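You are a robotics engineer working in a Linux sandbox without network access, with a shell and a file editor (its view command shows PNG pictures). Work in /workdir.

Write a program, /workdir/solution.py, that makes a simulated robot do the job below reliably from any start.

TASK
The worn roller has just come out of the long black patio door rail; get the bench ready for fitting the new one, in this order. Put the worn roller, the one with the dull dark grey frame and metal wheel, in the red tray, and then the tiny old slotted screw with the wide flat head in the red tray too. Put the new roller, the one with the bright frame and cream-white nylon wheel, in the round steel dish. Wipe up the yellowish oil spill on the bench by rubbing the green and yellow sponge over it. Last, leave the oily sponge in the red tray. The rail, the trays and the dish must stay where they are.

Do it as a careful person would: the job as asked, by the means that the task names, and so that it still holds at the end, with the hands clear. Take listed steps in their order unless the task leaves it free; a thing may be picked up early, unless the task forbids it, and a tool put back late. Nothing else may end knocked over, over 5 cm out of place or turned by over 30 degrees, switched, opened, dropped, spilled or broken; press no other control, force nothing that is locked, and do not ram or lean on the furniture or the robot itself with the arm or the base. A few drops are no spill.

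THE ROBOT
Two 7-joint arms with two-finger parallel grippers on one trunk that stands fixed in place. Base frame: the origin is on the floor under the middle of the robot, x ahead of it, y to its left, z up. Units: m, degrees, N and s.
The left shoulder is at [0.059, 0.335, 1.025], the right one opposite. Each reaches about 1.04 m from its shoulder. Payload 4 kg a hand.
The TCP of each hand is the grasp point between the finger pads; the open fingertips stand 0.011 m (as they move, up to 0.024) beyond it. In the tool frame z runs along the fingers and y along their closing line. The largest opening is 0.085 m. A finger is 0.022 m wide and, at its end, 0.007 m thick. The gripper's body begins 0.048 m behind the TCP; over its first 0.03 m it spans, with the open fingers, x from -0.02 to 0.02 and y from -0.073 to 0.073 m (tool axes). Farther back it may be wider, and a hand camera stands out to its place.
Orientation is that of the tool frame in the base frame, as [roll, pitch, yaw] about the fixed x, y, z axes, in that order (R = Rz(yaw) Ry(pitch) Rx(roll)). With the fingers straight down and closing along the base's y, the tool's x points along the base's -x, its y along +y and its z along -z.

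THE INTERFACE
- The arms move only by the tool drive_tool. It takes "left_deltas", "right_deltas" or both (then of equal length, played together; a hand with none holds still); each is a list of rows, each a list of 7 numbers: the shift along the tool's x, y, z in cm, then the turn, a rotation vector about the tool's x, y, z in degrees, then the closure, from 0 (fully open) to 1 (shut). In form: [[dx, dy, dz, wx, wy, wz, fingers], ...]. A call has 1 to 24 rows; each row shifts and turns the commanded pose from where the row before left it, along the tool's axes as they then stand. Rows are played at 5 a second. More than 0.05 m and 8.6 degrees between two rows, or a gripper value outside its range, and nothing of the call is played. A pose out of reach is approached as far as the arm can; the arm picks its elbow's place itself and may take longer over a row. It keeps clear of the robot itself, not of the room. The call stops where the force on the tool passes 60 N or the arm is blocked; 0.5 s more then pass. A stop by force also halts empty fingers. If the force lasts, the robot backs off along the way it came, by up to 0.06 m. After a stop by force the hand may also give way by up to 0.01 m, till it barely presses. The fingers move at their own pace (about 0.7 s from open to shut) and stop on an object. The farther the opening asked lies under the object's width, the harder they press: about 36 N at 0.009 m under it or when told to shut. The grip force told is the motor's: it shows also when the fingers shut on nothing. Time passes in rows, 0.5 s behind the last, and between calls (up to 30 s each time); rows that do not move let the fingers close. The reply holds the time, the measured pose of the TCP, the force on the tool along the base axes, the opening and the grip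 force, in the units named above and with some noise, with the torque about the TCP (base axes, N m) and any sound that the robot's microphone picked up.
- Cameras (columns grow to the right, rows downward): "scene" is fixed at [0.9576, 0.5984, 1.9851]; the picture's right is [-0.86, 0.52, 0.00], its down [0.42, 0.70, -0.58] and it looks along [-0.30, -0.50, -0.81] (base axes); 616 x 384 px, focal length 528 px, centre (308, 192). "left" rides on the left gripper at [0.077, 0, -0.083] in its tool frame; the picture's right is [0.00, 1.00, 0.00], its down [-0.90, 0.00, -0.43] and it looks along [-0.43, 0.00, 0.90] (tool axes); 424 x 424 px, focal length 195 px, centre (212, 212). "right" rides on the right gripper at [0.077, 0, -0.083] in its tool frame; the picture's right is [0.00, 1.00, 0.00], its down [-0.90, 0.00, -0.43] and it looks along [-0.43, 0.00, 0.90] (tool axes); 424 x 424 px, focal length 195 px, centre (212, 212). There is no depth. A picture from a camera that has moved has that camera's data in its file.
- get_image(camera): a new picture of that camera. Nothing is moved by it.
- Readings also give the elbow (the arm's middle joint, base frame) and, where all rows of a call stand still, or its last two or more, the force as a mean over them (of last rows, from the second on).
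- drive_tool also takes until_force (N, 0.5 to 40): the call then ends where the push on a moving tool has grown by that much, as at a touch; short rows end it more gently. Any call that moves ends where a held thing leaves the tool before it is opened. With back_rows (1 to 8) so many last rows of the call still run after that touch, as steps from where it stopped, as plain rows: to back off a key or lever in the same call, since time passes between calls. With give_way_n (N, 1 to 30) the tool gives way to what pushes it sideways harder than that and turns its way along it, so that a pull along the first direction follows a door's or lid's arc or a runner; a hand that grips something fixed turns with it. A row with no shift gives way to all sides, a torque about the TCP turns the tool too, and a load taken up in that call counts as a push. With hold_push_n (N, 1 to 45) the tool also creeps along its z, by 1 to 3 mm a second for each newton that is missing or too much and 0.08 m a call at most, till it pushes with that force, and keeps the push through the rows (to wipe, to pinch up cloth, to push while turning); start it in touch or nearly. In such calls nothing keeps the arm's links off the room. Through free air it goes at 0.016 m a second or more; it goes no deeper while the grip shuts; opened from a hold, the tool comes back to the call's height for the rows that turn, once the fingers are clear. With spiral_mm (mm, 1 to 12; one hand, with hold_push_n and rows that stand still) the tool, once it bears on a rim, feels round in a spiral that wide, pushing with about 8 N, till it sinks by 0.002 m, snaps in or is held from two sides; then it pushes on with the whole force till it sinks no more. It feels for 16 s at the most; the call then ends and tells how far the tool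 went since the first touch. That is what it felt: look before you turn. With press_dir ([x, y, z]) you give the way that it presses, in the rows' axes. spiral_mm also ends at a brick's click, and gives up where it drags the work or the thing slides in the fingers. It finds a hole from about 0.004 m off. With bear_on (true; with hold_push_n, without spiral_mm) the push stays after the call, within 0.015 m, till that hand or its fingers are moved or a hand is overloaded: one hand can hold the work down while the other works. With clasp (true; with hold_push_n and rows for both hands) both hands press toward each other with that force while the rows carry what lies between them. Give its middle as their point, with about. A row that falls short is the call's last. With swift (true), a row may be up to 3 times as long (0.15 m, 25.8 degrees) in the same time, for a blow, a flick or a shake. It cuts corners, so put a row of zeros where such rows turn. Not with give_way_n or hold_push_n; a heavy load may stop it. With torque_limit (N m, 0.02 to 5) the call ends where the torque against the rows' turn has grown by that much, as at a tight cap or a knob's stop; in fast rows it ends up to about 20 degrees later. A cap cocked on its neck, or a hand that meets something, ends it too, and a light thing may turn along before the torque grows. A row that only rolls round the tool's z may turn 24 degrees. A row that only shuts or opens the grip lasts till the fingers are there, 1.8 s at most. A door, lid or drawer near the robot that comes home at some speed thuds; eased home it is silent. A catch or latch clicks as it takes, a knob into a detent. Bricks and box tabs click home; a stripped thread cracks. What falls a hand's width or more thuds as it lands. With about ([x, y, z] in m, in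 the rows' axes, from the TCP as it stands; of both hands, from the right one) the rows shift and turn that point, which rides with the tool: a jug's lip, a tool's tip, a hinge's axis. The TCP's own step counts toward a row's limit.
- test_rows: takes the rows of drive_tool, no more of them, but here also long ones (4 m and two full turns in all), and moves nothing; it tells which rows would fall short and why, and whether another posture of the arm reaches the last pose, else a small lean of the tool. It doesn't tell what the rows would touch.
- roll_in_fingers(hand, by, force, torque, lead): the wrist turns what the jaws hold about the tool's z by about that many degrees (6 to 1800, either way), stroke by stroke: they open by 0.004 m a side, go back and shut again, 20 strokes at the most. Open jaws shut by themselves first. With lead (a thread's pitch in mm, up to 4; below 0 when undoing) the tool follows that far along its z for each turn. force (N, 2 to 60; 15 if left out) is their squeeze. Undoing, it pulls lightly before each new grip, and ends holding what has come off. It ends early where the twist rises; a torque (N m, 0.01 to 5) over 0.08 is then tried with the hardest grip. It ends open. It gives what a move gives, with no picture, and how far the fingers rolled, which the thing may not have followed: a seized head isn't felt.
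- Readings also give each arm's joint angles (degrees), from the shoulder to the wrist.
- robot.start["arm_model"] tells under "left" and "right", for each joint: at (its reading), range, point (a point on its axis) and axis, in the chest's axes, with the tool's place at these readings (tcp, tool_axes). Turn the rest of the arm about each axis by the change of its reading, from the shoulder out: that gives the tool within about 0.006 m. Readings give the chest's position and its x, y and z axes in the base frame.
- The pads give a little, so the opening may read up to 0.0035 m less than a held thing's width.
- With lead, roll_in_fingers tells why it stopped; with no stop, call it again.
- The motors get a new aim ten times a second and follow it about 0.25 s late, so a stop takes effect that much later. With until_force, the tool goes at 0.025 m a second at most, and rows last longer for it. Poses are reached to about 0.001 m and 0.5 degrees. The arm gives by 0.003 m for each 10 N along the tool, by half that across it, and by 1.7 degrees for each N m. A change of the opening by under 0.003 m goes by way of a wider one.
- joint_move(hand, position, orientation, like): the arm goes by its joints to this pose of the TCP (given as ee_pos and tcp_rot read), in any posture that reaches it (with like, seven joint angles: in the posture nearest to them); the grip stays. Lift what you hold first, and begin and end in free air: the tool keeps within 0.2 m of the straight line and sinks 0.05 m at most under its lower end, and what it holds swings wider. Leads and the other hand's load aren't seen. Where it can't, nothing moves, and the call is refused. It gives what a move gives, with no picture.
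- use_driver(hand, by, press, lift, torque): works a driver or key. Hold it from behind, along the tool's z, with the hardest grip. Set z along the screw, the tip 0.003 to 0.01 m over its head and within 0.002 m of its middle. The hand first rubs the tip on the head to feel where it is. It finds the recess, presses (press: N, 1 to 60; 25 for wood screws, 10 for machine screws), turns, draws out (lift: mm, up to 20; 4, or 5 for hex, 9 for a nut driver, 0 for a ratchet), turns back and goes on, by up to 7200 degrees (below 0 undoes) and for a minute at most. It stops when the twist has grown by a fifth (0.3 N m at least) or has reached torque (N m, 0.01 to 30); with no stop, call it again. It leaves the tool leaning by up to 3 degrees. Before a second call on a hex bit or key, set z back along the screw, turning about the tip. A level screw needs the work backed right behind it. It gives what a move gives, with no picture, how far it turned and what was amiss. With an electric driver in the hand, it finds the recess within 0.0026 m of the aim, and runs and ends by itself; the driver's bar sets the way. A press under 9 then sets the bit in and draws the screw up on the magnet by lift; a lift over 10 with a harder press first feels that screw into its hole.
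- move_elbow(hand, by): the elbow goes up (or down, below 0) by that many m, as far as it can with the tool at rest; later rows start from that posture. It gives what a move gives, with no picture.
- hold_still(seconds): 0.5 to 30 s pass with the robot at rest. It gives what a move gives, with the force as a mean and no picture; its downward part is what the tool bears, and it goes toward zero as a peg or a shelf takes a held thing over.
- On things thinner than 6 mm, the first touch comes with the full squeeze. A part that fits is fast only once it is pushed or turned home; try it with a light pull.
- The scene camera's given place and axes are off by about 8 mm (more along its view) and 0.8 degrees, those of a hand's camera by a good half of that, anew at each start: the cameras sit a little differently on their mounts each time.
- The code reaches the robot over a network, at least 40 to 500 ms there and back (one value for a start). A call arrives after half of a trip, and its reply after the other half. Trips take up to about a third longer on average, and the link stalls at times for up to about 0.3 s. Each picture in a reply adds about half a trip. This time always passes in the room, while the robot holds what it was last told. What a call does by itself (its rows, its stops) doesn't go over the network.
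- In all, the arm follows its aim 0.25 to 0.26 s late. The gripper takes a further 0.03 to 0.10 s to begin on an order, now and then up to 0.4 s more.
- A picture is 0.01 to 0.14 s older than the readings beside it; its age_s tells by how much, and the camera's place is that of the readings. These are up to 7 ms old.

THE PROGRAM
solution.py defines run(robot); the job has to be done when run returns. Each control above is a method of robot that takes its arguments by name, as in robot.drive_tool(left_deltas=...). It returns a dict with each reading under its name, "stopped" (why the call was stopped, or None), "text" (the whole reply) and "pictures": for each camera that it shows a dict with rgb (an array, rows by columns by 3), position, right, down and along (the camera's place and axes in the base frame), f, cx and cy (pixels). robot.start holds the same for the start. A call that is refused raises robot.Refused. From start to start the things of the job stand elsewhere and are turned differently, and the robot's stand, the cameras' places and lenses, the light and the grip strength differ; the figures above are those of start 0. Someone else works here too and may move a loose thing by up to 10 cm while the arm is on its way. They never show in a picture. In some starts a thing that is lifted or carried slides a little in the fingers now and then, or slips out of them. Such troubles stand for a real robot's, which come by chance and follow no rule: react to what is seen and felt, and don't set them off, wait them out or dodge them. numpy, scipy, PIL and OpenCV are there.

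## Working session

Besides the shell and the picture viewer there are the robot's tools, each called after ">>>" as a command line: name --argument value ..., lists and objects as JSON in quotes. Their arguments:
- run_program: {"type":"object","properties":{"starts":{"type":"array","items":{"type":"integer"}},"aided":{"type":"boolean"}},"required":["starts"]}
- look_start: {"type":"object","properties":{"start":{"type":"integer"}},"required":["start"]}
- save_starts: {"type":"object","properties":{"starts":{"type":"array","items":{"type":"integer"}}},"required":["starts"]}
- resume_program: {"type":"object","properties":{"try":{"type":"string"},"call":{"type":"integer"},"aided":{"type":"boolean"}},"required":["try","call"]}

Start 0 reads:
time: 0.0
left_ee_pos: [0.4282, 0.168, 1.1174]
left_tcp_rot: [-180.0, 0.0, 180.0]
left_wrist_force: [-0.1, 0.9, 0.2]
left_wrist_torque: [0.0, 0.0, -0.02]
left_width: 0.0853
left_grasp_force: 0.0
left_joint angles: [-5.4, 15.8, -39.8, 78.7, 10.0, 89.1, 146.5]
left_elbow: [0.1711, 0.3473, 1.4309]
right_ee_pos: [0.3612, -0.1047, 1.1596]
right_tcp_rot: [180.0, 0.0, 180.0]
right_wrist_force: [0.4, 0.6, -0.1]
right_wrist_torque: [0.0, -0.02, 0.04]
right_width: 0.0854
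right_grasp_force: 0.1
right_joint angles: [36.3, 8.6, -0.3, 76.2, 0.0, 95.1, 143.4]
right_elbow: [0.1139, -0.2981, 1.441]
chest position: [0.0002, 0.0, 1.0248]
chest axes: [[1.0, -0.0002, 0.0], [0.0002, 1.0, 0.0], [0.0, 0.0, 1.0]]
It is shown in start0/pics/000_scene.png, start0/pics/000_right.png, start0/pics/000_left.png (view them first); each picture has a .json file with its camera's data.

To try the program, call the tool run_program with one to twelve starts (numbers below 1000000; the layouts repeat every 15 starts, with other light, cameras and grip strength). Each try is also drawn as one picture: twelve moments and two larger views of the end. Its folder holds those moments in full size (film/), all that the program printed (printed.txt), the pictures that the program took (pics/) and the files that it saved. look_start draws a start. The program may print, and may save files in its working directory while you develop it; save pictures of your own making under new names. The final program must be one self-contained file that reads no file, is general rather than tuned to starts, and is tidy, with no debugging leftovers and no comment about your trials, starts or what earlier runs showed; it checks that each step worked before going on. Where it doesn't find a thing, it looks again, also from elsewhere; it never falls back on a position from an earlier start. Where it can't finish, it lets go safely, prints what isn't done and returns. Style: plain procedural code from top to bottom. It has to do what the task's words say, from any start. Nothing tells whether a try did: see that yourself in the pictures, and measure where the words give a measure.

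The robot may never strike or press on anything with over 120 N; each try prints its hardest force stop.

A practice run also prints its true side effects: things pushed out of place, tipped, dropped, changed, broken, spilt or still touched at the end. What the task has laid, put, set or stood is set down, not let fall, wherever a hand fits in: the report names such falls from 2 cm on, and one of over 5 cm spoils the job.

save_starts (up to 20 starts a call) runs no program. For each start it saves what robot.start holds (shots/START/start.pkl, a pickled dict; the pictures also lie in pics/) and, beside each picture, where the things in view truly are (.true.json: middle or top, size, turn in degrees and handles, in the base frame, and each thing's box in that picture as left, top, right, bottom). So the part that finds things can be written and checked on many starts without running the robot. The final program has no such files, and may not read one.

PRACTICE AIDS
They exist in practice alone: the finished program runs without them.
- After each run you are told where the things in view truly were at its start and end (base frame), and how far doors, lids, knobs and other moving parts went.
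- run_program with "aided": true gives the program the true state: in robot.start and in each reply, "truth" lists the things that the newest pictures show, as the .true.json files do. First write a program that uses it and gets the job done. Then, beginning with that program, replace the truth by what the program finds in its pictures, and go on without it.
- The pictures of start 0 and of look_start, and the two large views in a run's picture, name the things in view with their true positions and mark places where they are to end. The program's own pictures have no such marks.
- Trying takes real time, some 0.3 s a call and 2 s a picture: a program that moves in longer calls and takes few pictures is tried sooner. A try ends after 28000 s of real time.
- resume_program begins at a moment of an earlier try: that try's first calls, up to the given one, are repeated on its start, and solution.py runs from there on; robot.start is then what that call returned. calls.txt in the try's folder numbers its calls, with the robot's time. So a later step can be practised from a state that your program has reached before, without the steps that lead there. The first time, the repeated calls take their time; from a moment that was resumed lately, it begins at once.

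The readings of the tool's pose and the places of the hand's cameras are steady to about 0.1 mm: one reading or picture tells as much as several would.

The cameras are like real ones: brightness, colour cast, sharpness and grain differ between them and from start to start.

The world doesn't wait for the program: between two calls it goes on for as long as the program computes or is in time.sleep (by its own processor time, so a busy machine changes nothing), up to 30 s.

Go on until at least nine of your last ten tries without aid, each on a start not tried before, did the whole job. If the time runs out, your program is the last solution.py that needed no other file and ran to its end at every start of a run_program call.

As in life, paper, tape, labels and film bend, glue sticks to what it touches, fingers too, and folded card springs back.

```bash
cd /workdir; ls -laR . | head -50; cat start0/pics/*.json; nproc; free -g; python3 -c "import cv2, scipy, numpy; print(cv2.__version__, scipy.__version__, numpy.__version__)"; pip list 2>/dev/null
```

```text
.:
total 16
drwxr-xr-x  4 agent agent 4096 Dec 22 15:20 .
drwxr-xr-x 22 root  root  4096 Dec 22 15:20 ..
drwxr-xr-x  2 agent agent 4096 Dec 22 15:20 pics
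drwxr-xr-x  3 agent agent 4096 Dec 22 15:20 start0

./pics:
total 8
drwxr-xr-x 2 agent agent 4096 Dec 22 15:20 .
drwxr-xr-x 4 agent agent 4096 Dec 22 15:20 ..

./start0:
total 12
drwxr-xr-x 3 agent agent 4096 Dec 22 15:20 .
drwxr-xr-x 4 agent agent 4096 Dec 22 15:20 ..
drwxr-xr-x 2 agent agent 4096 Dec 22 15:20 pics

./start0/pics:
total 820
drwxr-xr-x 2 agent agent   4096 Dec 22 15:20 .
drwxr-xr-x 3 agent agent   4096 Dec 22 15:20 ..
-rw-r--r-- 1 agent agent    196 Jan  1  1970 000_left.json
-rw-r--r-- 1 agent agent 234970 Jan  1  1970 000_left.png
-rw-r--r-- 1 agent agent    194 Jan  1  1970 000_right.json
-rw-r--r-- 1 agent agent 233182 Jan  1  1970 000_right.png
-rw-r--r-- 1 agent agent    198 Jan  1  1970 000_scene.json
-rw-r--r-- 1 agent agent 346758 Jan  1  1970 000_scene.png
{"position": [0.3512, 0.1678, 1.2012], "right": [-0.0001, 1.0, -0.0012], "down": [0.9025, 0.0006, 0.4308], "along": [0.4308, -0.001, -0.9025], "f": 194.9, "cx": 212.0, "cy": 212.0, "age_s": 0.094}{"position": [0.2841, -0.1048, 1.2425], "right": [0.0, 1.0, -0.0005], "down": [0.9027, 0.0002, 0.4304], "along": [0.4304, -0.0005, -0.9027], "f": 194.9, "cx": 212.0, "cy": 212.0, "age_s": 0.098}{"position": [0.9576, 0.5984, 1.9851], "right": [-0.8564, 0.5163, 0.0], "down": [0.4194, 0.6957, -0.5832], "along": [-0.3011, -0.4994, -0.8124], "f": 527.5, "cx": 308.0, "cy": 192.0, "age_s": 0.103}2
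               total        used        free      shared  buff/cache   available
Mem:               3           0           3           0           0           3
Swap:              0           0           0
4.12.0 1.16.1 2.3.5
```

View /workdir/start0/pics/000_scene.png

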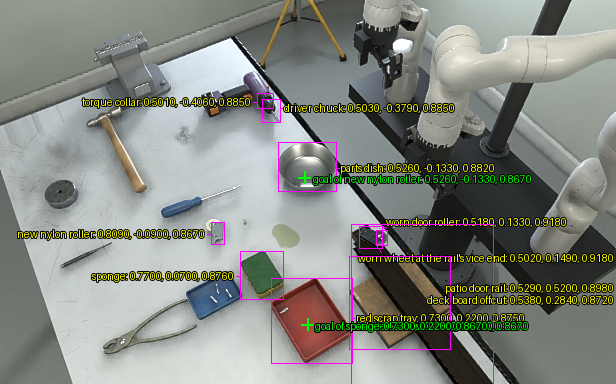

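View /workdir/start0/pics/000_right.png

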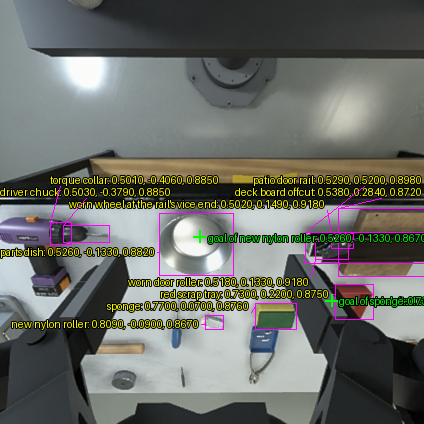

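View /workdir/start0/pics/000_left.png

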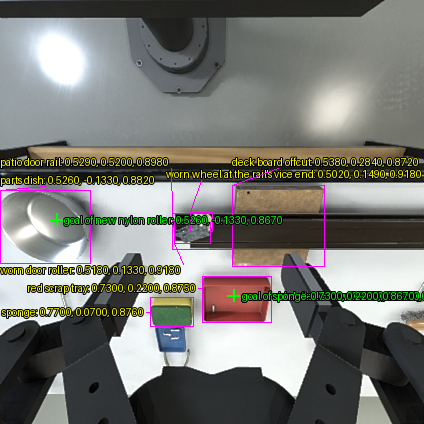

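>>> save_starts --starts '[0,1,2,3,4,5,6,7,8,9,10,11,12,13,14,15,16,17,18,19]'

```text
shots/0: start.pkl, pics/000_scene.true.json, pics/000_right.true.json, pics/000_left.true.json
shots/1: start.pkl, pics/000_scene.true.json, pics/000_right.true.json, pics/000_left.true.json
shots/2: start.pkl, pics/000_scene.true.json, pics/000_right.true.json, pics/000_left.true.json
shots/3: start.pkl, pics/000_scene.true.json, pics/000_right.true.json, pics/000_left.true.json
shots/4: start.pkl, pics/000_scene.true.json, pics/000_right.true.json, pics/000_left.true.json
shots/5: start.pkl, pics/000_scene.true.json, pics/000_right.true.json, pics/000_left.true.json
shots/6: start.pkl, pics/000_scene.true.json, pics/000_right.true.json, pics/000_left.true.json
shots/7: start.pkl, pics/000_scene.true.json, pics/000_right.true.json, pics/000_left.true.json
shots/8: start.pkl, pics/000_scene.true.json, pics/000_right.true.json, pics/000_left.true.json
shots/9: start.pkl, pics/000_scene.true.json, pics/000_right.true.json, pics/000_left.true.json
shots/10: start.pkl, pics/000_scene.true.json, pics/000_right.true.json, pics/000_left.true.json
shots/11: start.pkl, pics/000_scene.true.json, pics/000_right.true.json, pics/000_left.true.json
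shots/12: start.pkl, pics/000_scene.true.json, pics/000_right.true.json, pics/000_left.true.json
shots/13: start.pkl, pics/000_scene.true.json, pics/000_right.true.json, pics/000_left.true.json
shots/14: start.pkl, pics/000_scene.true.json, pics/000_right.true.json, pics/000_left.true.json
shots/15: start.pkl, pics/000_scene.true.json, pics/000_right.true.json, pics/000_left.true.json
shots/16: start.pkl, pics/000_scene.true.json, pics/000_right.true.json, pics/000_left.true.json
shots/17: start.pkl, pics/000_scene.true.json, pics/000_right.true.json, pics/000_left.true.json
shots/18: start.pkl, pics/000_scene.true.json, pics/000_right.true.json, pics/000_left.true.json
shots/19: start.pkl, pics/000_scene.true.json, pics/000_right.true.json, pics/000_left.true.json
```

```bash
cd /workdir; ls -R shots/0; cat shots/0/pics/000_scene.true.json; echo; python3 -c "
import pickle
s=pickle.load(open('shots/0/start.pkl','rb'))
for k,v in s.items():
    if k=='pictures':
        for c,p in v.items(): print(c,{a:(b if a!='rgb' else b.shape) for a,b in p.items()})
    else: print(k,':',v)
"
```

```text
shots/0:
pics
start.pkl

shots/0/pics:
000_left.json
000_left.png
000_left.true.json
000_right.json
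000_right.png
000_right.true.json
000_scene.json
000_scene.png
000_scene.true.json
{"time_s": 0.0, "things": [{"name": "worn door roller", "centre": [0.518, 0.133, 0.918], "size": [0.056, 0.029, 0.013], "yaw": -70.0, "tilt": 0, "foot_top_z": [0.912, 0.925], "box": [359, 226, 382, 248]}, {"name": "red scrap tray", "centre": [0.73, 0.22, 0.875], "size": [0.15, 0.12, 0.03], "yaw": -90.0, "tilt": 0, "foot_top_z": [0.86, 0.89], "box": [271, 278, 352, 363]}, {"name": "new nylon roller", "centre": [0.809, -0.09, 0.867], "size": [0.056, 0.029, 0.013], "yaw": 63.0, "tilt": 0, "foot_top_z": [0.86, 0.873], "box": [211, 222, 224, 244]}, {"name": "parts dish", "centre": [0.526, -0.133, 0.882], "size": [0.15, 0.146, 0.043], "yaw": 87.0, "tilt": 0, "foot_top_z": [0.86, 0.903], "box": [278, 142, 336, 191]}, {"name": "sponge", "centre": [0.77, 0.07, 0.876], "corners": [[0.8, 0.025, 0.863], [0.8, 0.115, 0.863], [0.74, 0.115, 0.863], [0.74, 0.025, 0.889]], "top_z": 0.892, "box": [240, 251, 283, 299]}, {"name": "worn wheel at the rail's vice end", "centre": [0.502, 0.149, 0.918], "moves": "turns", "axis": [0.0, 0.0, 1.0], "pivot": [0.502, 0.149, 0.918], "now": 0.0, "shut_open": [0.0, 360.0], "box": [376, 230, 387, 245]}, {"name": "deck board offcut", "centre": [0.538, 0.284, 0.872], "size": [0.15, 0.165, 0.024], "yaw": -90.0, "tilt": 0, "foot_top_z": [0.86, 0.884], "box": [349, 256, 450, 349]}, {"name": "driver chuck", "centre": [0.503, -0.379, 0.885], "moves": "turns", "axis": [0.07, 1.0, 0.0], "pivot": [0.502, -0.395, 0.885], "now": -0.0, "shut_open": [0.0, 360.0], "box": [262, 99, 280, 122]}, {"name": "patio door rail", "centre": [0.529, 0.52, 0.898], "size": [0.841, 0.058, 0.027], "yaw": -90.0, "tilt": 0, "foot_top_z": [0.884, 0.912], "box": [351, 224, 493, 384]}, {"name": "torque collar",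 "centre": [0.501, -0.406, 0.885], "moves": "turns", "axis": [0.07, 1.0, 0.0], "pivot": [0.501, -0.406, 0.885], "now": 80.0, "shut_open": [0.0, 240.0], "box": [257, 93, 273, 108]}]}
stopped : None
text : time: 0.0
left_ee_pos: [0.4282, 0.168, 1.1174]
left_tcp_rot: [-180.0, 0.0, 180.0]
left_wrist_force: [-0.1, 0.9, 0.2]
left_wrist_torque: [0.0, 0.0, -0.02]
left_width: 0.0853
left_grasp_force: 0.0
left_joint angles: [-5.4, 15.8, -39.8, 78.7, 10.0, 89.1, 146.5]
left_elbow: [0.1711, 0.3473, 1.4309]
right_ee_pos: [0.3612, -0.1047, 1.1596]
right_tcp_rot: [180.0, 0.0, 180.0]
right_wrist_force: [0.4, 0.6, -0.1]
right_wrist_torque: [0.0, -0.02, 0.04]
right_width: 0.0854
right_grasp_force: 0.1
right_joint angles: [36.3, 8.6, -0.3, 76.2, 0.0, 95.1, 143.4]
right_elbow: [0.1139, -0.2981, 1.441]
chest position: [0.0002, 0.0, 1.0248]
chest axes: [[1.0, -0.0002, 0.0], [0.0002, 1.0, 0.0], [0.0, 0.0, 1.0]]
time : 0.0
left_ee_pos : [0.4282, 0.168, 1.1174]
left_tcp_rot : [-180.0, 0.0, 180.0]
left_wrist_force : [-0.1, 0.9, 0.2]
left_wrist_torque : [0.0, 0.0, -0.02]
left_width : 0.0853
left_grasp_force : 0.0
left_joint angles : [-5.4, 15.8, -39.8, 78.7, 10.0, 89.1, 146.5]
left_elbow : [0.1711, 0.3473, 1.4309]
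right_ee_pos : [0.3612, -0.1047, 1.1596]
right_tcp_rot : [180.0, 0.0, 180.0]
right_wrist_force : [0.4, 0.6, -0.1]
right_wrist_torque : [0.0, -0.02, 0.04]
right_width : 0.0854
right_grasp_force : 0.1
right_joint angles : [36.3, 8.6, -0.3, 76.2, 0.0, 95.1, 143.4]
right_elbow : [0.1139, -0.2981, 1.441]
chest position : [0.0002, 0.0, 1.0248]
chest axes : [[1.0, -0.0002, 0.0], [0.0002, 1.0, 0.0], [0.0, 0.0, 1.0]]
scene {'position': array([0.9576, 0.5984, 1.9851]), 'right': array([-0.8564,  0.5163,  0.    ]), 'down': array([ 0.4194,  0.6957, -0.5832]), 'along': array([-0.3011, -0.4994, -0.8124]), 'f': 527.5, 'cx': 308.0, 'cy': 192.0, 'age_s': 0.103, 'rgb': (384, 616, 3)}
right {'position': array([ 0.2841, -0.1048,  1.2425]), 'right': array([ 0.e+00,  1.e+00, -5.e-04]), 'down': array([9.027e-01, 2.000e-04, 4.304e-01]), 'along': array([ 4.304e-01, -5.000e-04, -9.027e-01]), 'f': 194.9, 'cx': 212.0, 'cy': 212.0, 'age_s': 0.098, 'rgb': (424, 424, 3)}
left {'position': array([0.3512, 0.1678, 1.2012]), 'right': array([-1.0e-04,  1.0e+00, -1.2e-03]), 'down': array([9.025e-01, 6.000e-04, 4.308e-01]), 'along': array([ 0.4308, -0.001 , -0.9025]), 'f': 194.9, 'cx': 212.0, 'cy': 212.0, 'age_s': 0.094, 'rgb': (424, 424, 3)}
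arm_model : {'left': {'at': [-5.4, 15.79, -39.82, 78.68, 10.03, 89.06, 146.52], 'range': [[-175.0, 175.0], [-126.0, 126.0], [-175.0, 175.0], [2.0, 145.0], [-175.0, 175.0], [-117.0, 117.0], [-175.0, 175.0]], 'point': [[0.06, 0.33, -0.1284], [0.0595, 0.3354, 0.0], [0.1159, 0.3471, 0.2024], [0.1694, 0.3472, 0.406], [0.3398, 0.2269, 0.4038], [0.428, 0.1683, 0.4021], [0.4279, 0.1681, 0.2346]], 'axis': [[0.0, 0.0, -1.0], [-0.0941, 0.9956, 0.0], [0.2709, 0.0256, 0.9623], [0.5412, 0.8227, -0.1742], [0.8338, -0.5519, -0.016], [0.5519, 0.8339, -0.0001], [0.0002, -0.0003, -1.0]], 'slides': [False, False, False, False, False, False, False], 'tcp': [0.428, 0.1681, 0.0926], 'tool_axes': [[-1.0, 0.0004, -0.0002], [0.0004, 1.0, -0.0003], [0.0002, -0.0003, -1.0]]}, 'right': {'at': [36.34, 8.63, -0.29, 76.22, 0.04, 95.14, 143.36], 'range': [[-175.0, 175.0], [-126.0, 126.0], [-175.0, 175.0], [2.0, 145.0], [-175.0, 175.0], [-117.0, 117.0], [-175.0, 175.0]], 'point': [[0.06, -0.33, -0.1284], [0.0632, -0.3343, 0.0], [0.0924, -0.3208, 0.208], [0.114, -0.2969, 0.416], [0.2769, -0.168, 0.4347], [0.3614, -0.1049, 0.4442], [0.3613, -0.1047, 0.2767]], 'axis': [[0.0, 0.0, 1.0], [-0.5926, 0.8055, 0.0], [-0.1209, -0.089, -0.9887], [-0.5966, 0.8026, 0.0008], [-0.7994, -0.5941, -0.0896], [-0.5965, 0.8026, 0.0001], [0.0, -0.0001, 1.0]], 'slides': [False, False, False, False, False, False, False], 'tcp': [0.3613, -0.1047, 0.1347], 'tool_axes': [[-1.0, 0.0003, 0.0], [0.0003, 1.0, 0.0001], [0.0, 0.0001, -1.0]]}}
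```

```bash
cd /workdir; mkdir -p v; cat > mont.py <<'E'
import pickle,cv2,numpy as np,sys,json
def load(i): return pickle.load(open(f'shots/{i}/start.pkl','rb'))
for n,grp in enumerate([range(0,4),range(4,8),range(8,12),range(12,16)]):
    ims=[]
    for i in grp:
        im=cv2.resize(load(i)['pictures']['scene']['rgb'][:,:,::-1],None,fx=1.6,fy=1.6,interpolation=cv2.INTER_CUBIC)
        cv2.putText(im,str(i),(10,30),0,1,(0,0,255),2); ims.append(im)
    cv2.imwrite(f'v/m{n}.png',np.vstack([np.hstack(ims[:2]),np.hstack(ims[2:])]))
for i in range(20):
    s=load(i); print(i,s['left_ee_pos'],s['right_ee_pos'],s['chest position'],s['pictures']['scene']['position'],s['pictures']['scene']['f'],s['pictures']['left']['f'],s['pictures']['right']['f'])
    T={}
    for c in ['scene','left','right']:
        for t in json.load(open(f'shots/{i}/pics/000_{c}.true.json'))['things']: T[t['name']]=t
    for k in sorted(T):
        if k in('driver chuck','torque collar'): continue
        t=T[k]; print('    ',k,t['centre'],t.get('size'),t.get('yaw'),t.get('tilt'),t.get('foot_top_z'),t.get('corners',''))
E
python3 mont.py
```

```text
0 [0.4282, 0.168, 1.1174] [0.3612, -0.1047, 1.1596] [0.0002, 0.0, 1.0248] [0.9576 0.5984 1.9851] 527.5 194.9 194.9
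     deck board offcut [0.538, 0.284, 0.872] [0.15, 0.165, 0.024] -90.0 0 [0.86, 0.884] 
     new nylon roller [0.809, -0.09, 0.867] [0.056, 0.029, 0.013] 63.0 0 [0.86, 0.873] 
     parts dish [0.526, -0.133, 0.882] [0.15, 0.146, 0.043] 87.0 0 [0.86, 0.903] 
     patio door rail [0.529, 0.52, 0.898] [0.841, 0.058, 0.027] -90.0 0 [0.884, 0.912] 
     red scrap tray [0.73, 0.22, 0.875] [0.15, 0.12, 0.03] -90.0 0 [0.86, 0.89] 
     sponge [0.77, 0.07, 0.876] None None None None [[0.8, 0.025, 0.863], [0.8, 0.115, 0.863], [0.74, 0.115, 0.863], [0.74, 0.025, 0.889]]
     worn door roller [0.518, 0.133, 0.918] [0.056, 0.029, 0.013] -70.0 0 [0.912, 0.925] 
     worn wheel at the rail's vice end [0.502, 0.149, 0.918] None None None None 
1 [0.4525, 0.5369, 1.0943] [0.3709, 0.0637, 1.1747] [0.0, 0.0002, 1.0247] [0.9015 0.0038 1.6434] 451.0 194.9 194.9
     blue parts tray [0.622, 0.7, 0.868] [0.11, 0.075, 0.016] 45.0 0 [0.86, 0.876] 
     deck board offcut [0.215, 0.617, 0.872] [0.15, 0.165, 0.024] -45.0 0 [0.86, 0.884] 
     direction switch [0.69, 0.045, 0.885] None None None None 
     flat screwdriver [0.739, 0.464, 0.873] [0.21, 0.028, 0.028] -142.0 22 [0.855, 0.891] 
     new hollow rivet [0.592, 0.689, 0.866] [0.005, 0.005, 0.023] -127.0 90 [0.863, 0.869] 
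     new nylon roller [0.768, 0.679, 0.867] [0.056, 0.029, 0.013] -18.0 0 [0.86, 0.873] 
     nylon roller wheel [0.745, 0.676, 0.867] None None None None 
     old hollow rivet [0.459, 0.7, 0.866] [0.005, 0.005, 0.023] -45.0 90 [0.864, 0.869] 
     old slotted screw [0.319, 0.665, 0.868] [0.012, 0.012, 0.016] -155.0 0 [0.86, 0.876] 
     parts dish [0.532, 0.271, 0.882] [0.15, 0.146, 0.043] -179.0 0 [0.86, 0.903] 
     red scrap tray [0.396, 0.707, 0.875] [0.15, 0.12, 0.03] -45.0 0 [0.86, 0.89] 
     sponge [0.53, 0.63, 0.876] None None None None [[0.583, 0.619, 0.863], [0.52, 0.682, 0.863], [0.477, 0.64, 0.863], [0.541, 0.577, 0.889]]
     worn door roller [0.307, 0.495, 0.918] [0.056, 0.029, 0.013] -25.0 0 [0.912, 0.925] 
     worn wheel at the rail's vice end [0.285, 0.496, 0.918] None None None None 
2 [0.3515, 0.1339, 1.1897] [0.3435, -0.1532, 1.2008] [-0.0001, -0.0, 1.0247] [ 1.111  -0.2082  1.6696] 375.5 194.9 194.9
     deck board offcut [0.538, 0.234, 0.872] [0.15, 0.165, 0.024] -90.0 0 [0.86, 0.884] 
     new nylon roller [0.732, -0.133, 0.867] [0.056, 0.029, 0.013] -56.0 0 [0.86, 0.873] 
     parts dish [0.51, -0.243, 0.882] [0.15, 0.146, 0.043] -167.0 0 [0.86, 0.903] 
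     red scrap tray [0.73, 0.17, 0.875] [0.15, 0.12, 0.03] -90.0 0 [0.86, 0.89] 
     sponge [0.847, -0.142, 0.876] None None None None [[0.894, -0.168, 0.863], [0.853, -0.089, 0.863], [0.8, -0.116, 0.863], [0.841, -0.196, 0.877]]
     worn door roller [0.518, 0.083, 0.918] [0.056, 0.029, 0.013] -70.0 0 [0.912, 0.925] 
     worn wheel at the rail's vice end [0.502, 0.099, 0.918] None None None None 
3 [0.3605, 0.1072, 1.159] [0.4236, -0.179, 1.1343] [-0.0002, 0.0002, 1.0248] [ 1.1001 -0.5395  1.4787] 460.4 194.9 194.9
     cordless driver [0.549, -0.52, 0.885] [0.1, 0.05, 0.153] 86.0 90 [0.86, 0.91] 
     deck board offcut [0.538, 0.234, 0.872] [0.15, 0.165, 0.024] -90.0 0 [0.86, 0.884] 
     direction switch [0.469, -0.506, 0.885] None None None None 
     driver trigger [0.539, -0.494, 0.885] None None None None 
     new nylon roller [0.592, -0.17, 0.867] [0.056, 0.029, 0.013] -60.0 0 [0.86, 0.873] 
     nylon roller wheel [0.574, -0.157, 0.867] None None None None 
     old slotted screw [0.562, 0.016, 0.868] [0.012, 0.012, 0.016] 0.0 0 [0.86, 0.876] 
     parts dish [0.58, -0.338, 0.882] [0.15, 0.146, 0.043] -19.0 0 [0.86, 0.903] 
     red scrap tray [0.73, 0.17, 0.875] [0.15, 0.12, 0.03] -90.0 0 [0.86, 0.89] 
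     sponge [0.77, 0.02, 0.876] None None None None [[0.8, -0.025, 0.863], [0.8, 0.065, 0.863], [0.74, 0.065, 0.863], [0.74, -0.025, 0.889]]
     worn door roller [0.518, 0.083, 0.918] [0.056, 0.029, 0.013] -70.0 0 [0.912, 0.925] 
     worn wheel at the rail's vice end [0.502, 0.099, 0.918] None None None None 
4 [0.3631, 0.0982, 1.195] [0.3948, -0.2357, 1.1655] [-0.0001, -0.0001, 1.0248] [ 0.9387 -0.6488  1.5727] 479.4 194.9 194.9
     cordless driver [0.499, -0.52, 0.885] [0.1, 0.05, 0.153] 86.0 90 [0.86, 0.91] 
     deck board offcut [0.488, 0.234, 0.872] [0.15, 0.165, 0.024] -90.0 0 [0.86, 0.884] 
     direction switch [0.419, -0.506, 0.885] None None None None 
     driver trigger [0.489, -0.494, 0.885] None None None None 
     new nylon roller [0.927, -0.078, 0.867] [0.056, 0.029, 0.013] 150.0 0 [0.86, 0.873] 
     old slotted screw [0.452, -0.176, 0.868] [0.012, 0.012, 0.016] -177.0 0 [0.86, 0.876] 
     orange front battery latch [0.593, -0.498, 0.885] None None None None 
     orange-latched battery [0.583, -0.526, 0.885] [0.054, 0.05, 0.052] 86.0 90 [0.86, 0.91] 
     parts dish [0.495, -0.289, 0.882] [0.15, 0.146, 0.043] 102.0 0 [0.86, 0.903] 
     red scrap tray [0.68, 0.17, 0.875] [0.15, 0.12, 0.03] -90.0 0 [0.86, 0.89] 
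     sponge [0.726, -0.108, 0.876] None None None None [[0.757, -0.152, 0.863], [0.755, -0.063, 0.863], [0.695, -0.064, 0.863], [0.697, -0.153, 0.877]]
     worn door roller [0.468, 0.083, 0.918] [0.056, 0.029, 0.013] -70.0 0 [0.912, 0.925] 
     worn wheel at the rail's vice end [0.452, 0.099, 0.918] None None None None 
5 [0.4522, 0.0839, 1.1161] [0.3346, -0.1718, 1.2136] [0.0, -0.0, 1.0248] [1.1696 0.1732 1.5695] 425.9 194.9 194.9
     deck board offcut [0.538, 0.234, 0.872] [0.15, 0.165, 0.024] -90.0 0 [0.86, 0.884] 
     new nylon roller [0.874, -0.165, 0.867] [0.056, 0.029, 0.013] -8.0 0 [0.86, 0.873] 
     old slotted screw [0.511, -0.137, 0.868] [0.012, 0.012, 0.016] 152.0 0 [0.86, 0.876] 
     parts dish [0.585, -0.323, 0.882] [0.15, 0.146, 0.043] -93.0 0 [0.86, 0.903] 
     patio door rail [0.529, 0.47, 0.898] [0.841, 0.058, 0.027] -90.0 0 [0.884, 0.912] 
     red scrap tray [0.73, 0.17, 0.875] [0.15, 0.12, 0.03] -90.0 0 [0.86, 0.89] 
     sponge [0.623, -0.157, 0.876] None None None None [[0.672, -0.178, 0.863], [0.662, -0.119, 0.863], [0.574, -0.135, 0.877], [0.584, -0.195, 0.863]]
     worn door roller [0.518, 0.083, 0.918] [0.056, 0.029, 0.013] -70.0 0 [0.912, 0.925] 
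     worn wheel at the rail's vice end [0.502, 0.099, 0.918] None None None None 
6 [0.3196, 0.1983, 1.2113] [0.3477, -0.1435, 1.2045] [-0.0, 0.0, 1.0249] [ 0.7542 -0.6818  1.5614] 426.5 194.9 194.9
     deck board offcut [0.488, 0.284, 0.872] [0.15, 0.165, 0.024] -90.0 0 [0.86, 0.884] 
     new nylon roller [0.739, -0.071, 0.867] [0.056, 0.029, 0.013] -140.0 0 [0.86, 0.873] 
     parts dish [0.488, -0.228, 0.882] [0.15, 0.146, 0.043] -139.0 0 [0.86, 0.903] 
     red scrap tray [0.68, 0.22, 0.875] [0.15, 0.12, 0.03] -90.0 0 [0.86, 0.89] 
     sponge [0.84, 0.222, 0.876] None None None None [[0.893, 0.234, 0.863], [0.809, 0.266, 0.889], [0.787, 0.21, 0.863], [0.871, 0.178, 0.863]]
     worn door roller [0.468, 0.133, 0.918] [0.056, 0.029, 0.013] -70.0 0 [0.912, 0.925] 
     worn wheel at the rail's vice end [0.452, 0.149, 0.918] None None None None 
7 [0.3331, 0.1749, 1.2221] [0.4212, -0.184, 1.0947] [0.0, -0.0, 1.0249] [1.2946e+00 1.0000e-03 1.5839e+00] 390.8 194.9 194.9
     cordless driver [0.549, -0.52, 0.885] [0.1, 0.05, 0.153] 86.0 90 [0.86, 0.91] 
     deck board offcut [0.538, 0.234, 0.872] [0.15, 0.165, 0.024] -90.0 0 [0.86, 0.884] 
     direction switch [0.469, -0.506, 0.885] None None None None 
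     driver trigger [0.539, -0.494, 0.885] None None None None 
     new nylon roller [0.82, -0.082, 0.867] [0.056, 0.029, 0.013] 26.0 0 [0.86, 0.873] 
     old slotted screw [0.545, 0.039, 0.868] [0.012, 0.012, 0.016] 61.0 0 [0.86, 0.876] 
     orange front battery latch [0.643, -0.498, 0.885] None None None None 
     parts dish [0.572, -0.268, 0.882] [0.15, 0.146, 0.043] -66.0 0 [0.86, 0.903] 
     red scrap tray [0.73, 0.17, 0.875] [0.15, 0.12, 0.03] -90.0 0 [0.86, 0.89] 
     sponge [0.909, 0.195, 0.876] None None None None [[0.95, 0.16, 0.863], [0.926, 0.246, 0.877], [0.868, 0.23, 0.863], [0.892, 0.144, 0.863]]
     worn door roller [0.518, 0.083, 0.918] [0.056, 0.029, 0.013] -70.0 0 [0.912, 0.925] 
     worn wheel at the rail's vice end [0.502, 0.099, 0.918] None None None None 
8 [0.3392, 0.1625, 1.1705] [0.3445, -0.1516, 1.1984] [-0.0, 0.0, 1.0247] [0.6161 0.7536 1.5735] 426.3 194.9 194.9
     deck board offcut [0.538, 0.334, 0.872] [0.15, 0.165, 0.024] -90.0 0 [0.86, 0.884] 
     direction switch [0.469, -0.406, 0.885] None None None None 
     driver trigger [0.539, -0.394, 0.885] None None None None 
     new nylon roller [0.803, -0.297, 0.867] [0.056, 0.029, 0.013] 128.0 0 [0.86, 0.873] 
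     parts dish [0.552, -0.183, 0.882] [0.15, 0.146, 0.043] 133.0 0 [0.86, 0.903] 
     red scrap tray [0.73, 0.27, 0.875] [0.15, 0.12, 0.03] -90.0 0 [0.86, 0.89] 
     sponge [0.77, 0.12, 0.876] None None None None [[0.8, 0.075, 0.863], [0.8, 0.165, 0.863], [0.74, 0.165, 0.863], [0.74, 0.075, 0.889]]
     worn door roller [0.518, 0.183, 0.918] [0.056, 0.029, 0.013] -70.0 0 [0.912, 0.925] 
     worn wheel at the rail's vice end [0.502, 0.199, 0.918] None None None None 
9 [0.4329, 0.1547, 1.1257] [0.3374, -0.1665, 1.2102] [0.0002, -0.0001, 1.0248] [ 0.6915 -0.584   1.6984] 371.6 194.9 194.9
     deck board offcut [0.538, 0.284, 0.872] [0.15, 0.165, 0.024] -90.0 0 [0.86, 0.884] 
     new nylon roller [0.746, -0.341, 0.867] [0.056, 0.029, 0.013] 75.0 0 [0.86, 0.873] 
     old slotted screw [0.484, 0.103, 0.868] [0.012, 0.012, 0.016] -33.0 0 [0.86, 0.876] 
     parts dish [0.575, -0.204, 0.882] [0.15, 0.146, 0.043] 33.0 0 [0.86, 0.903] 
     patio door rail [0.529, 0.52, 0.898] [0.841, 0.058, 0.027] -90.0 0 [0.884, 0.912] 
     red scrap tray [0.73, 0.22, 0.875] [0.15, 0.12, 0.03] -90.0 0 [0.86, 0.89] 
     sponge [0.881, -0.054, 0.876] None None None None [[0.934, -0.046, 0.877], [0.853, -0.008, 0.889], [0.828, -0.062, 0.877], [0.909, -0.1, 0.863]]
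     worn door roller [0.518, 0.133, 0.918] [0.056, 0.029, 0.013] -70.0 0 [0.912, 0.925] 
     worn wheel at the rail's vice end [0.502, 0.149, 0.918] None None None None 
10 [0.3321, 0.5498, 1.1616] [0.3967, -0.2327, 1.1247] [0.0, -0.0, 1.0248] [ 1.2215 -0.4966  1.6216] 414.8 194.9 194.9
     cordless driver [0.599, -0.52, 0.885] [0.1, 0.05, 0.153] 86.0 90 [0.86, 0.91] 
     deck board offcut [0.594, 0.772, 0.872] [0.15, 0.165, 0.024] -86.0 0 [0.86, 0.884] 
     direction switch [0.519, -0.506, 0.885] None None None None 
     driver trigger [0.589, -0.494, 0.885] None None None None 
     new nylon roller [0.822, -0.103, 0.867] [0.056, 0.029, 0.013] -160.0 0 [0.86, 0.873] 
     parts dish [0.584, -0.263, 0.882] [0.15, 0.146, 0.043] -164.0 0 [0.86, 0.903] 
     patio door rail [0.579, 0.47, 0.898] [0.841, 0.058, 0.027] -90.0 0 [0.884, 0.912] 
     red scrap tray [0.78, 0.17, 0.875] [0.15, 0.12, 0.03] -90.0 0 [0.86, 0.89] 
     sponge [0.932, -0.079, 0.876] None None None None [[0.977, -0.109, 0.877], [0.977, -0.049, 0.863], [0.887, -0.05, 0.863], [0.887, -0.109, 0.863]]
     worn door roller [0.568, 0.083, 0.918] [0.056, 0.029, 0.013] -70.0 0 [0.912, 0.925] 
     worn wheel at the rail's vice end [0.552, 0.099, 0.918] None None None None 
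11 [0.3568, 0.1191, 1.1485] [0.3155, -0.205, 1.1991] [0.0, 0.0, 1.0247] [ 0.622  -0.5983  1.7547] 402.5 194.9 194.9
     deck board offcut [0.488, 0.234, 0.872] [0.15, 0.165, 0.024] -90.0 0 [0.86, 0.884] 
     direction switch [0.419, -0.506, 0.885] None None None None 
     new nylon roller [0.792, -0.32, 0.867] [0.056, 0.029, 0.013] -15.0 0 [0.86, 0.873] 
     parts dish [0.458, -0.217, 0.882] [0.15, 0.146, 0.043] -169.0 0 [0.86, 0.903] 
     patio door rail [0.479, 0.47, 0.898] [0.841, 0.058, 0.027] -90.0 0 [0.884, 0.912] 
     red scrap tray [0.68, 0.17, 0.875] [0.15, 0.12, 0.03] -90.0 0 [0.86, 0.89] 
     sponge [0.739, -0.121, 0.876] None None None None [[0.774, -0.162, 0.863], [0.764, -0.073, 0.863], [0.704, -0.08, 0.863], [0.714, -0.169, 0.877]]
     worn door roller [0.468, 0.083, 0.918] [0.056, 0.029, 0.013] -70.0 0 [0.912, 0.925] 
     worn wheel at the rail's vice end [0.452, 0.099, 0.918] None None None None 
12 [0.3339, 0.1731, 1.1919] [0.4187, -0.1897, 1.1264] [0.0002, -0.0001, 1.025] [ 1.1195 -0.3228  1.5724] 420.4 194.9 194.9
     cordless driver [0.599, -0.47, 0.885] [0.1, 0.05, 0.153] 86.0 90 [0.86, 0.91] 
     deck board offcut [0.588, 0.284, 0.872] [0.15, 0.165, 0.024] -90.0 0 [0.86, 0.884] 
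     direction switch [0.519, -0.456, 0.885] None None None None 
     driver trigger [0.589, -0.444, 0.885] None None None None 
     new nylon roller [0.804, -0.078, 0.867] [0.056, 0.029, 0.013] 127.0 0 [0.86, 0.873] 
     old slotted screw [0.704, -0.109, 0.868] [0.012, 0.012, 0.016] -78.0 0 [0.86, 0.876] 
     parts dish [0.612, -0.236, 0.882] [0.15, 0.146, 0.043] 175.0 0 [0.86, 0.903] 
     red scrap tray [0.78, 0.22, 0.875] [0.15, 0.12, 0.03] -90.0 0 [0.86, 0.89] 
     sponge [0.82, 0.07, 0.876] None None None None [[0.85, 0.025, 0.863], [0.85, 0.115, 0.863], [0.79, 0.115, 0.863], [0.79, 0.025, 0.889]]
     worn door roller [0.568, 0.133, 0.918] [0.056, 0.029, 0.013] -70.0 0 [0.912, 0.925] 
     worn wheel at the rail's vice end [0.552, 0.149, 0.918] None None None None 
13 [0.3531, 0.1299, 1.1747] [0.4267, -0.171, 1.141] [0.0, 0.0001, 1.0247] [ 1.1618 -0.1817  1.6226] 448.8 194.9 194.9
     cordless driver [0.499, -0.52, 0.885] [0.1, 0.05, 0.153] 86.0 90 [0.86, 0.91] 
     deck board offcut [0.488, 0.234, 0.872] [0.15, 0.165, 0.024] -90.0 0 [0.86, 0.884] 
     direction switch [0.419, -0.506, 0.885] None None None None 
     driver trigger [0.489, -0.494, 0.885] None None None None 
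     new nylon roller [0.766, -0.104, 0.867] [0.056, 0.029, 0.013] 102.0 0 [0.86, 0.873] 
     nylon roller wheel [0.78, -0.123, 0.867] None None None None 
     orange front battery latch [0.593, -0.498, 0.885] None None None None 
     parts dish [0.482, -0.257, 0.882] [0.15, 0.146, 0.043] -159.0 0 [0.86, 0.903] 
     red scrap tray [0.68, 0.17, 0.875] [0.15, 0.12, 0.03] -90.0 0 [0.86, 0.89] 
     sponge [0.83, 0.163, 0.876] None None None None [[0.876, 0.191, 0.863], [0.787, 0.195, 0.877], [0.784, 0.135, 0.863], [0.873, 0.131, 0.863]]
     worn door roller [0.468, 0.083, 0.918] [0.056, 0.029, 0.013] -70.0 0 [0.912, 0.925] 
     worn wheel at the rail's vice end [0.452, 0.099, 0.918] None None None None 
14 [0.3995, 0.2276, 1.1222] [0.3603, -0.1083, 1.1708] [-0.0001, 0.0, 1.0247] [ 1.0952 -0.4594  1.6542] 401.6 194.9 194.9
     deck board offcut [0.588, 0.284, 0.872] [0.15, 0.165, 0.024] -90.0 0 [0.86, 0.884] 
     new nylon roller [0.993, -0.087, 0.867] [0.056, 0.029, 0.013] 128.0 0 [0.86, 0.873] 
     old slotted screw [0.517, 0.036, 0.868] [0.012, 0.012, 0.016] 93.0 0 [0.86, 0.876] 
     parts dish [0.576, -0.211, 0.882] [0.15, 0.146, 0.043] -73.0 0 [0.86, 0.903] 
     patio door rail [0.579, 0.52, 0.898] [0.841, 0.058, 0.027] -90.0 0 [0.884, 0.912] 
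     red scrap tray [0.78, 0.22, 0.875] [0.15, 0.12, 0.03] -90.0 0 [0.86, 0.89] 
     sponge [0.82, 0.07, 0.876] None None None None [[0.85, 0.025, 0.863], [0.85, 0.115, 0.863], [0.79, 0.115, 0.863], [0.79, 0.025, 0.889]]
     worn door roller [0.568, 0.133, 0.918] [0.056, 0.029, 0.013] -70.0 0 [0.912, 0.925] 
     worn wheel at the rail's vice end [0.552, 0.149, 0.918] None None None None 
15 [0.4203, 0.1872, 1.1306] [0.4403, -0.132, 1.1271] [-0.0, -0.0001, 1.0248] [0.9859 0.4398 1.608 ] 415.7 194.9 194.9
     cordless driver [0.549, -0.47, 0.885] [0.1, 0.05, 0.153] 86.0 90 [0.86, 0.91] 
     deck board offcut [0.538, 0.284, 0.872] [0.15, 0.165, 0.024] -90.0 0 [0.86, 0.884] 
     direction switch [0.469, -0.456, 0.885] None None None None 
     driver trigger [0.539, -0.444, 0.885] None None None None 
     new nylon roller [0.809, -0.09, 0.867] [0.056, 0.029, 0.013] 63.0 0 [0.86, 0.873] 
     old hollow rivet [0.77, 0.17, 0.866] [0.005, 0.005, 0.023] -90.0 90 [0.864, 0.869] 
     old slotted screw [0.737, -0.081, 0.868] [0.012, 0.012, 0.016] -77.0 0 [0.86, 0.876] 
     orange front battery latch [0.643, -0.448, 0.885] None None None None 
     parts dish [0.526, -0.133, 0.882] [0.15, 0.146, 0.043] 87.0 0 [0.86, 0.903] 
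     patio door rail [0.529, 0.52, 0.898] [0.841, 0.058, 0.027] -90.0 0 [0.884, 0.912] 
     red scrap tray [0.73, 0.22, 0.875] [0.15, 0.12, 0.03] -90.0 0 [0.86, 0.89] 
     sponge [0.77, 0.07, 0.876] None None None None [[0.8, 0.025, 0.863], [0.8, 0.115, 0.863], [0.74, 0.115, 0.863], [0.74, 0.025, 0.889]]
     worn door roller [0.518, 0.133, 0.918] [0.056, 0.029, 0.013] -70.0 0 [0.912, 0.925] 
     worn wheel at the rail's vice end [0.502, 0.149, 0.918] None None None None 
16 [0.3418, 0.4223, 1.1751] [0.3691, 0.0733, 1.1362] [0.0001, -0.0, 1.0249] [1.2365 0.4186 1.4908] 462.5 194.9 194.9
     cordless driver [0.755, 0.092, 0.885] [0.1, 0.05, 0.153] 131.0 90 [0.86, 0.91] 
     deck board offcut [0.215, 0.617, 0.872] [0.15, 0.165, 0.024] -45.0 0 [0.86, 0.884] 
     direction switch [0.69, 0.045, 0.885] None None None None 
     driver trigger [0.73, 0.103, 0.885] None None None None 
     new nylon roller [0.768, 0.679, 0.867] [0.056, 0.029, 0.013] -18.0 0 [0.86, 0.873] 
     old slotted screw [0.319, 0.665, 0.868] [0.012, 0.012, 0.016] -155.0 0 [0.86, 0.876] 
     parts dish [0.532, 0.271, 0.882] [0.15, 0.146, 0.043] -179.0 0 [0.86, 0.903] 
     red scrap tray [0.396, 0.707, 0.875] [0.15, 0.12, 0.03] -45.0 0 [0.86, 0.89] 
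     sponge [0.53, 0.63, 0.876] None None None None [[0.583, 0.619, 0.863], [0.52, 0.682, 0.863], [0.477, 0.64, 0.863], [0.541, 0.577, 0.889]]
     worn door roller [0.307, 0.495, 0.918] [0.056, 0.029, 0.013] -25.0 0 [0.912, 0.925] 
     worn wheel at the rail's vice end [0.285, 0.496, 0.918] None None None None 
17 [0.4394, 0.1348, 1.1333] [0.3545, -0.1256, 1.1732] [-0.0, 0.0001, 1.0249] [1.062  0.0489 1.7229] 390.4 194.9 194.9
     deck board offcut [0.538, 0.234, 0.872] [0.15, 0.165, 0.024] -90.0 0 [0.86, 0.884] 
     new nylon roller [0.732, -0.133, 0.867] [0.056, 0.029, 0.013] -56.0 0 [0.86, 0.873] 
     parts dish [0.51, -0.243, 0.882] [0.15, 0.146, 0.043] -167.0 0 [0.86, 0.903] 
     patio door rail [0.529, 0.47, 0.898] [0.841, 0.058, 0.027] -90.0 0 [0.884, 0.912] 
     red scrap tray [0.73, 0.17, 0.875] [0.15, 0.12, 0.03] -90.0 0 [0.86, 0.89] 
     sponge [0.847, -0.142, 0.876] None None None None [[0.894, -0.168, 0.863], [0.853, -0.089, 0.863], [0.8, -0.116, 0.863], [0.841, -0.196, 0.877]]
     worn door roller [0.518, 0.083, 0.918] [0.056, 0.029, 0.013] -70.0 0 [0.912, 0.925] 
     worn wheel at the rail's vice end [0.502, 0.099, 0.918] None None None None 
18 [0.3556, 0.123, 1.1972] [0.4198, -0.1877, 1.0942] [0.0001, 0.0, 1.0249] [0.8473 0.4829 1.5721] 380.6 194.9 194.9
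     cordless driver [0.549, -0.52, 0.885] [0.1, 0.05, 0.153] 86.0 90 [0.86, 0.91] 
     deck board offcut [0.538, 0.234, 0.872] [0.15, 0.165, 0.024] -90.0 0 [0.86, 0.884] 
     direction switch [0.469, -0.506, 0.885] None None None None 
     driver trigger [0.539, -0.494, 0.885] None None None None 
     new nylon roller [0.592, -0.17, 0.867] [0.056, 0.029, 0.013] -60.0 0 [0.86, 0.873] 
     nylon roller wheel [0.574, -0.157, 0.867] None None None None 
     old slotted screw [0.562, 0.016, 0.868] [0.012, 0.012, 0.016] 0.0 0 [0.86, 0.876] 
     orange front battery latch [0.643, -0.498, 0.885] None None None None 
     parts dish [0.58, -0.338, 0.882] [0.15, 0.146, 0.043] -19.0 0 [0.86, 0.903] 
     red scrap tray [0.73, 0.17, 0.875] [0.15, 0.12, 0.03] -90.0 0 [0.86, 0.89] 
     sponge [0.77, 0.02, 0.876] None None None None [[0.8, -0.025, 0.863], [0.8, 0.065, 0.863], [0.74, 0.065, 0.863], [0.74, -0.025, 0.889]]
     worn door roller [0.518, 0.083, 0.918] [0.056, 0.029, 0.013] -70.0 0 [0.912, 0.925] 
     worn wheel at the rail's vice end [0.502, 0.099, 0.918] None None None None 
19 [0.3664, 0.0858, 1.1503] [0.4188, -0.1898, 1.1478] [0.0001, 0.0001, 1.0248] [ 1.0668 -0.6811  1.9727] 527.5 194.9 194.9
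     cordless driver [0.499, -0.52, 0.885] [0.1, 0.05, 0.153] 86.0 90 [0.86, 0.91] 
     deck board offcut [0.488, 0.234, 0.872] [0.15, 0.165, 0.024] -90.0 0 [0.86, 0.884] 
     direction switch [0.419, -0.506, 0.885] None None None None 
     driver trigger [0.489, -0.494, 0.885] None None None None 
     new nylon roller [0.927, -0.079, 0.867] [0.056, 0.029, 0.013] 150.0 0 [0.86, 0.873] 
     old slotted screw [0.452, -0.176, 0.868] [0.012, 0.012, 0.016] -177.0 0 [0.86, 0.876] 
     orange front battery latch [0.593, -0.498, 0.885] None None None None 
     parts dish [0.495, -0.289, 0.882] [0.15, 0.146, 0.043] 102.0 0 [0.86, 0.903] 
     red scrap tray [0.68, 0.17, 0.875] [0.15, 0.12, 0.03] -90.0 0 [0.86, 0.89] 
     sponge [0.726, -0.108, 0.876] None None None None [[0.757, -0.152, 0.863], [0.755, -0.063, 0.863], [0.695, -0.064, 0.863], [0.697, -0.153, 0.877]]
     worn door roller [0.468, 0.083, 0.918] [0.056, 0.029, 0.013] -70.0 0 [0.912, 0.925] 
     worn wheel at the rail's vice end [0.452, 0.099, 0.918] None None None None 
```

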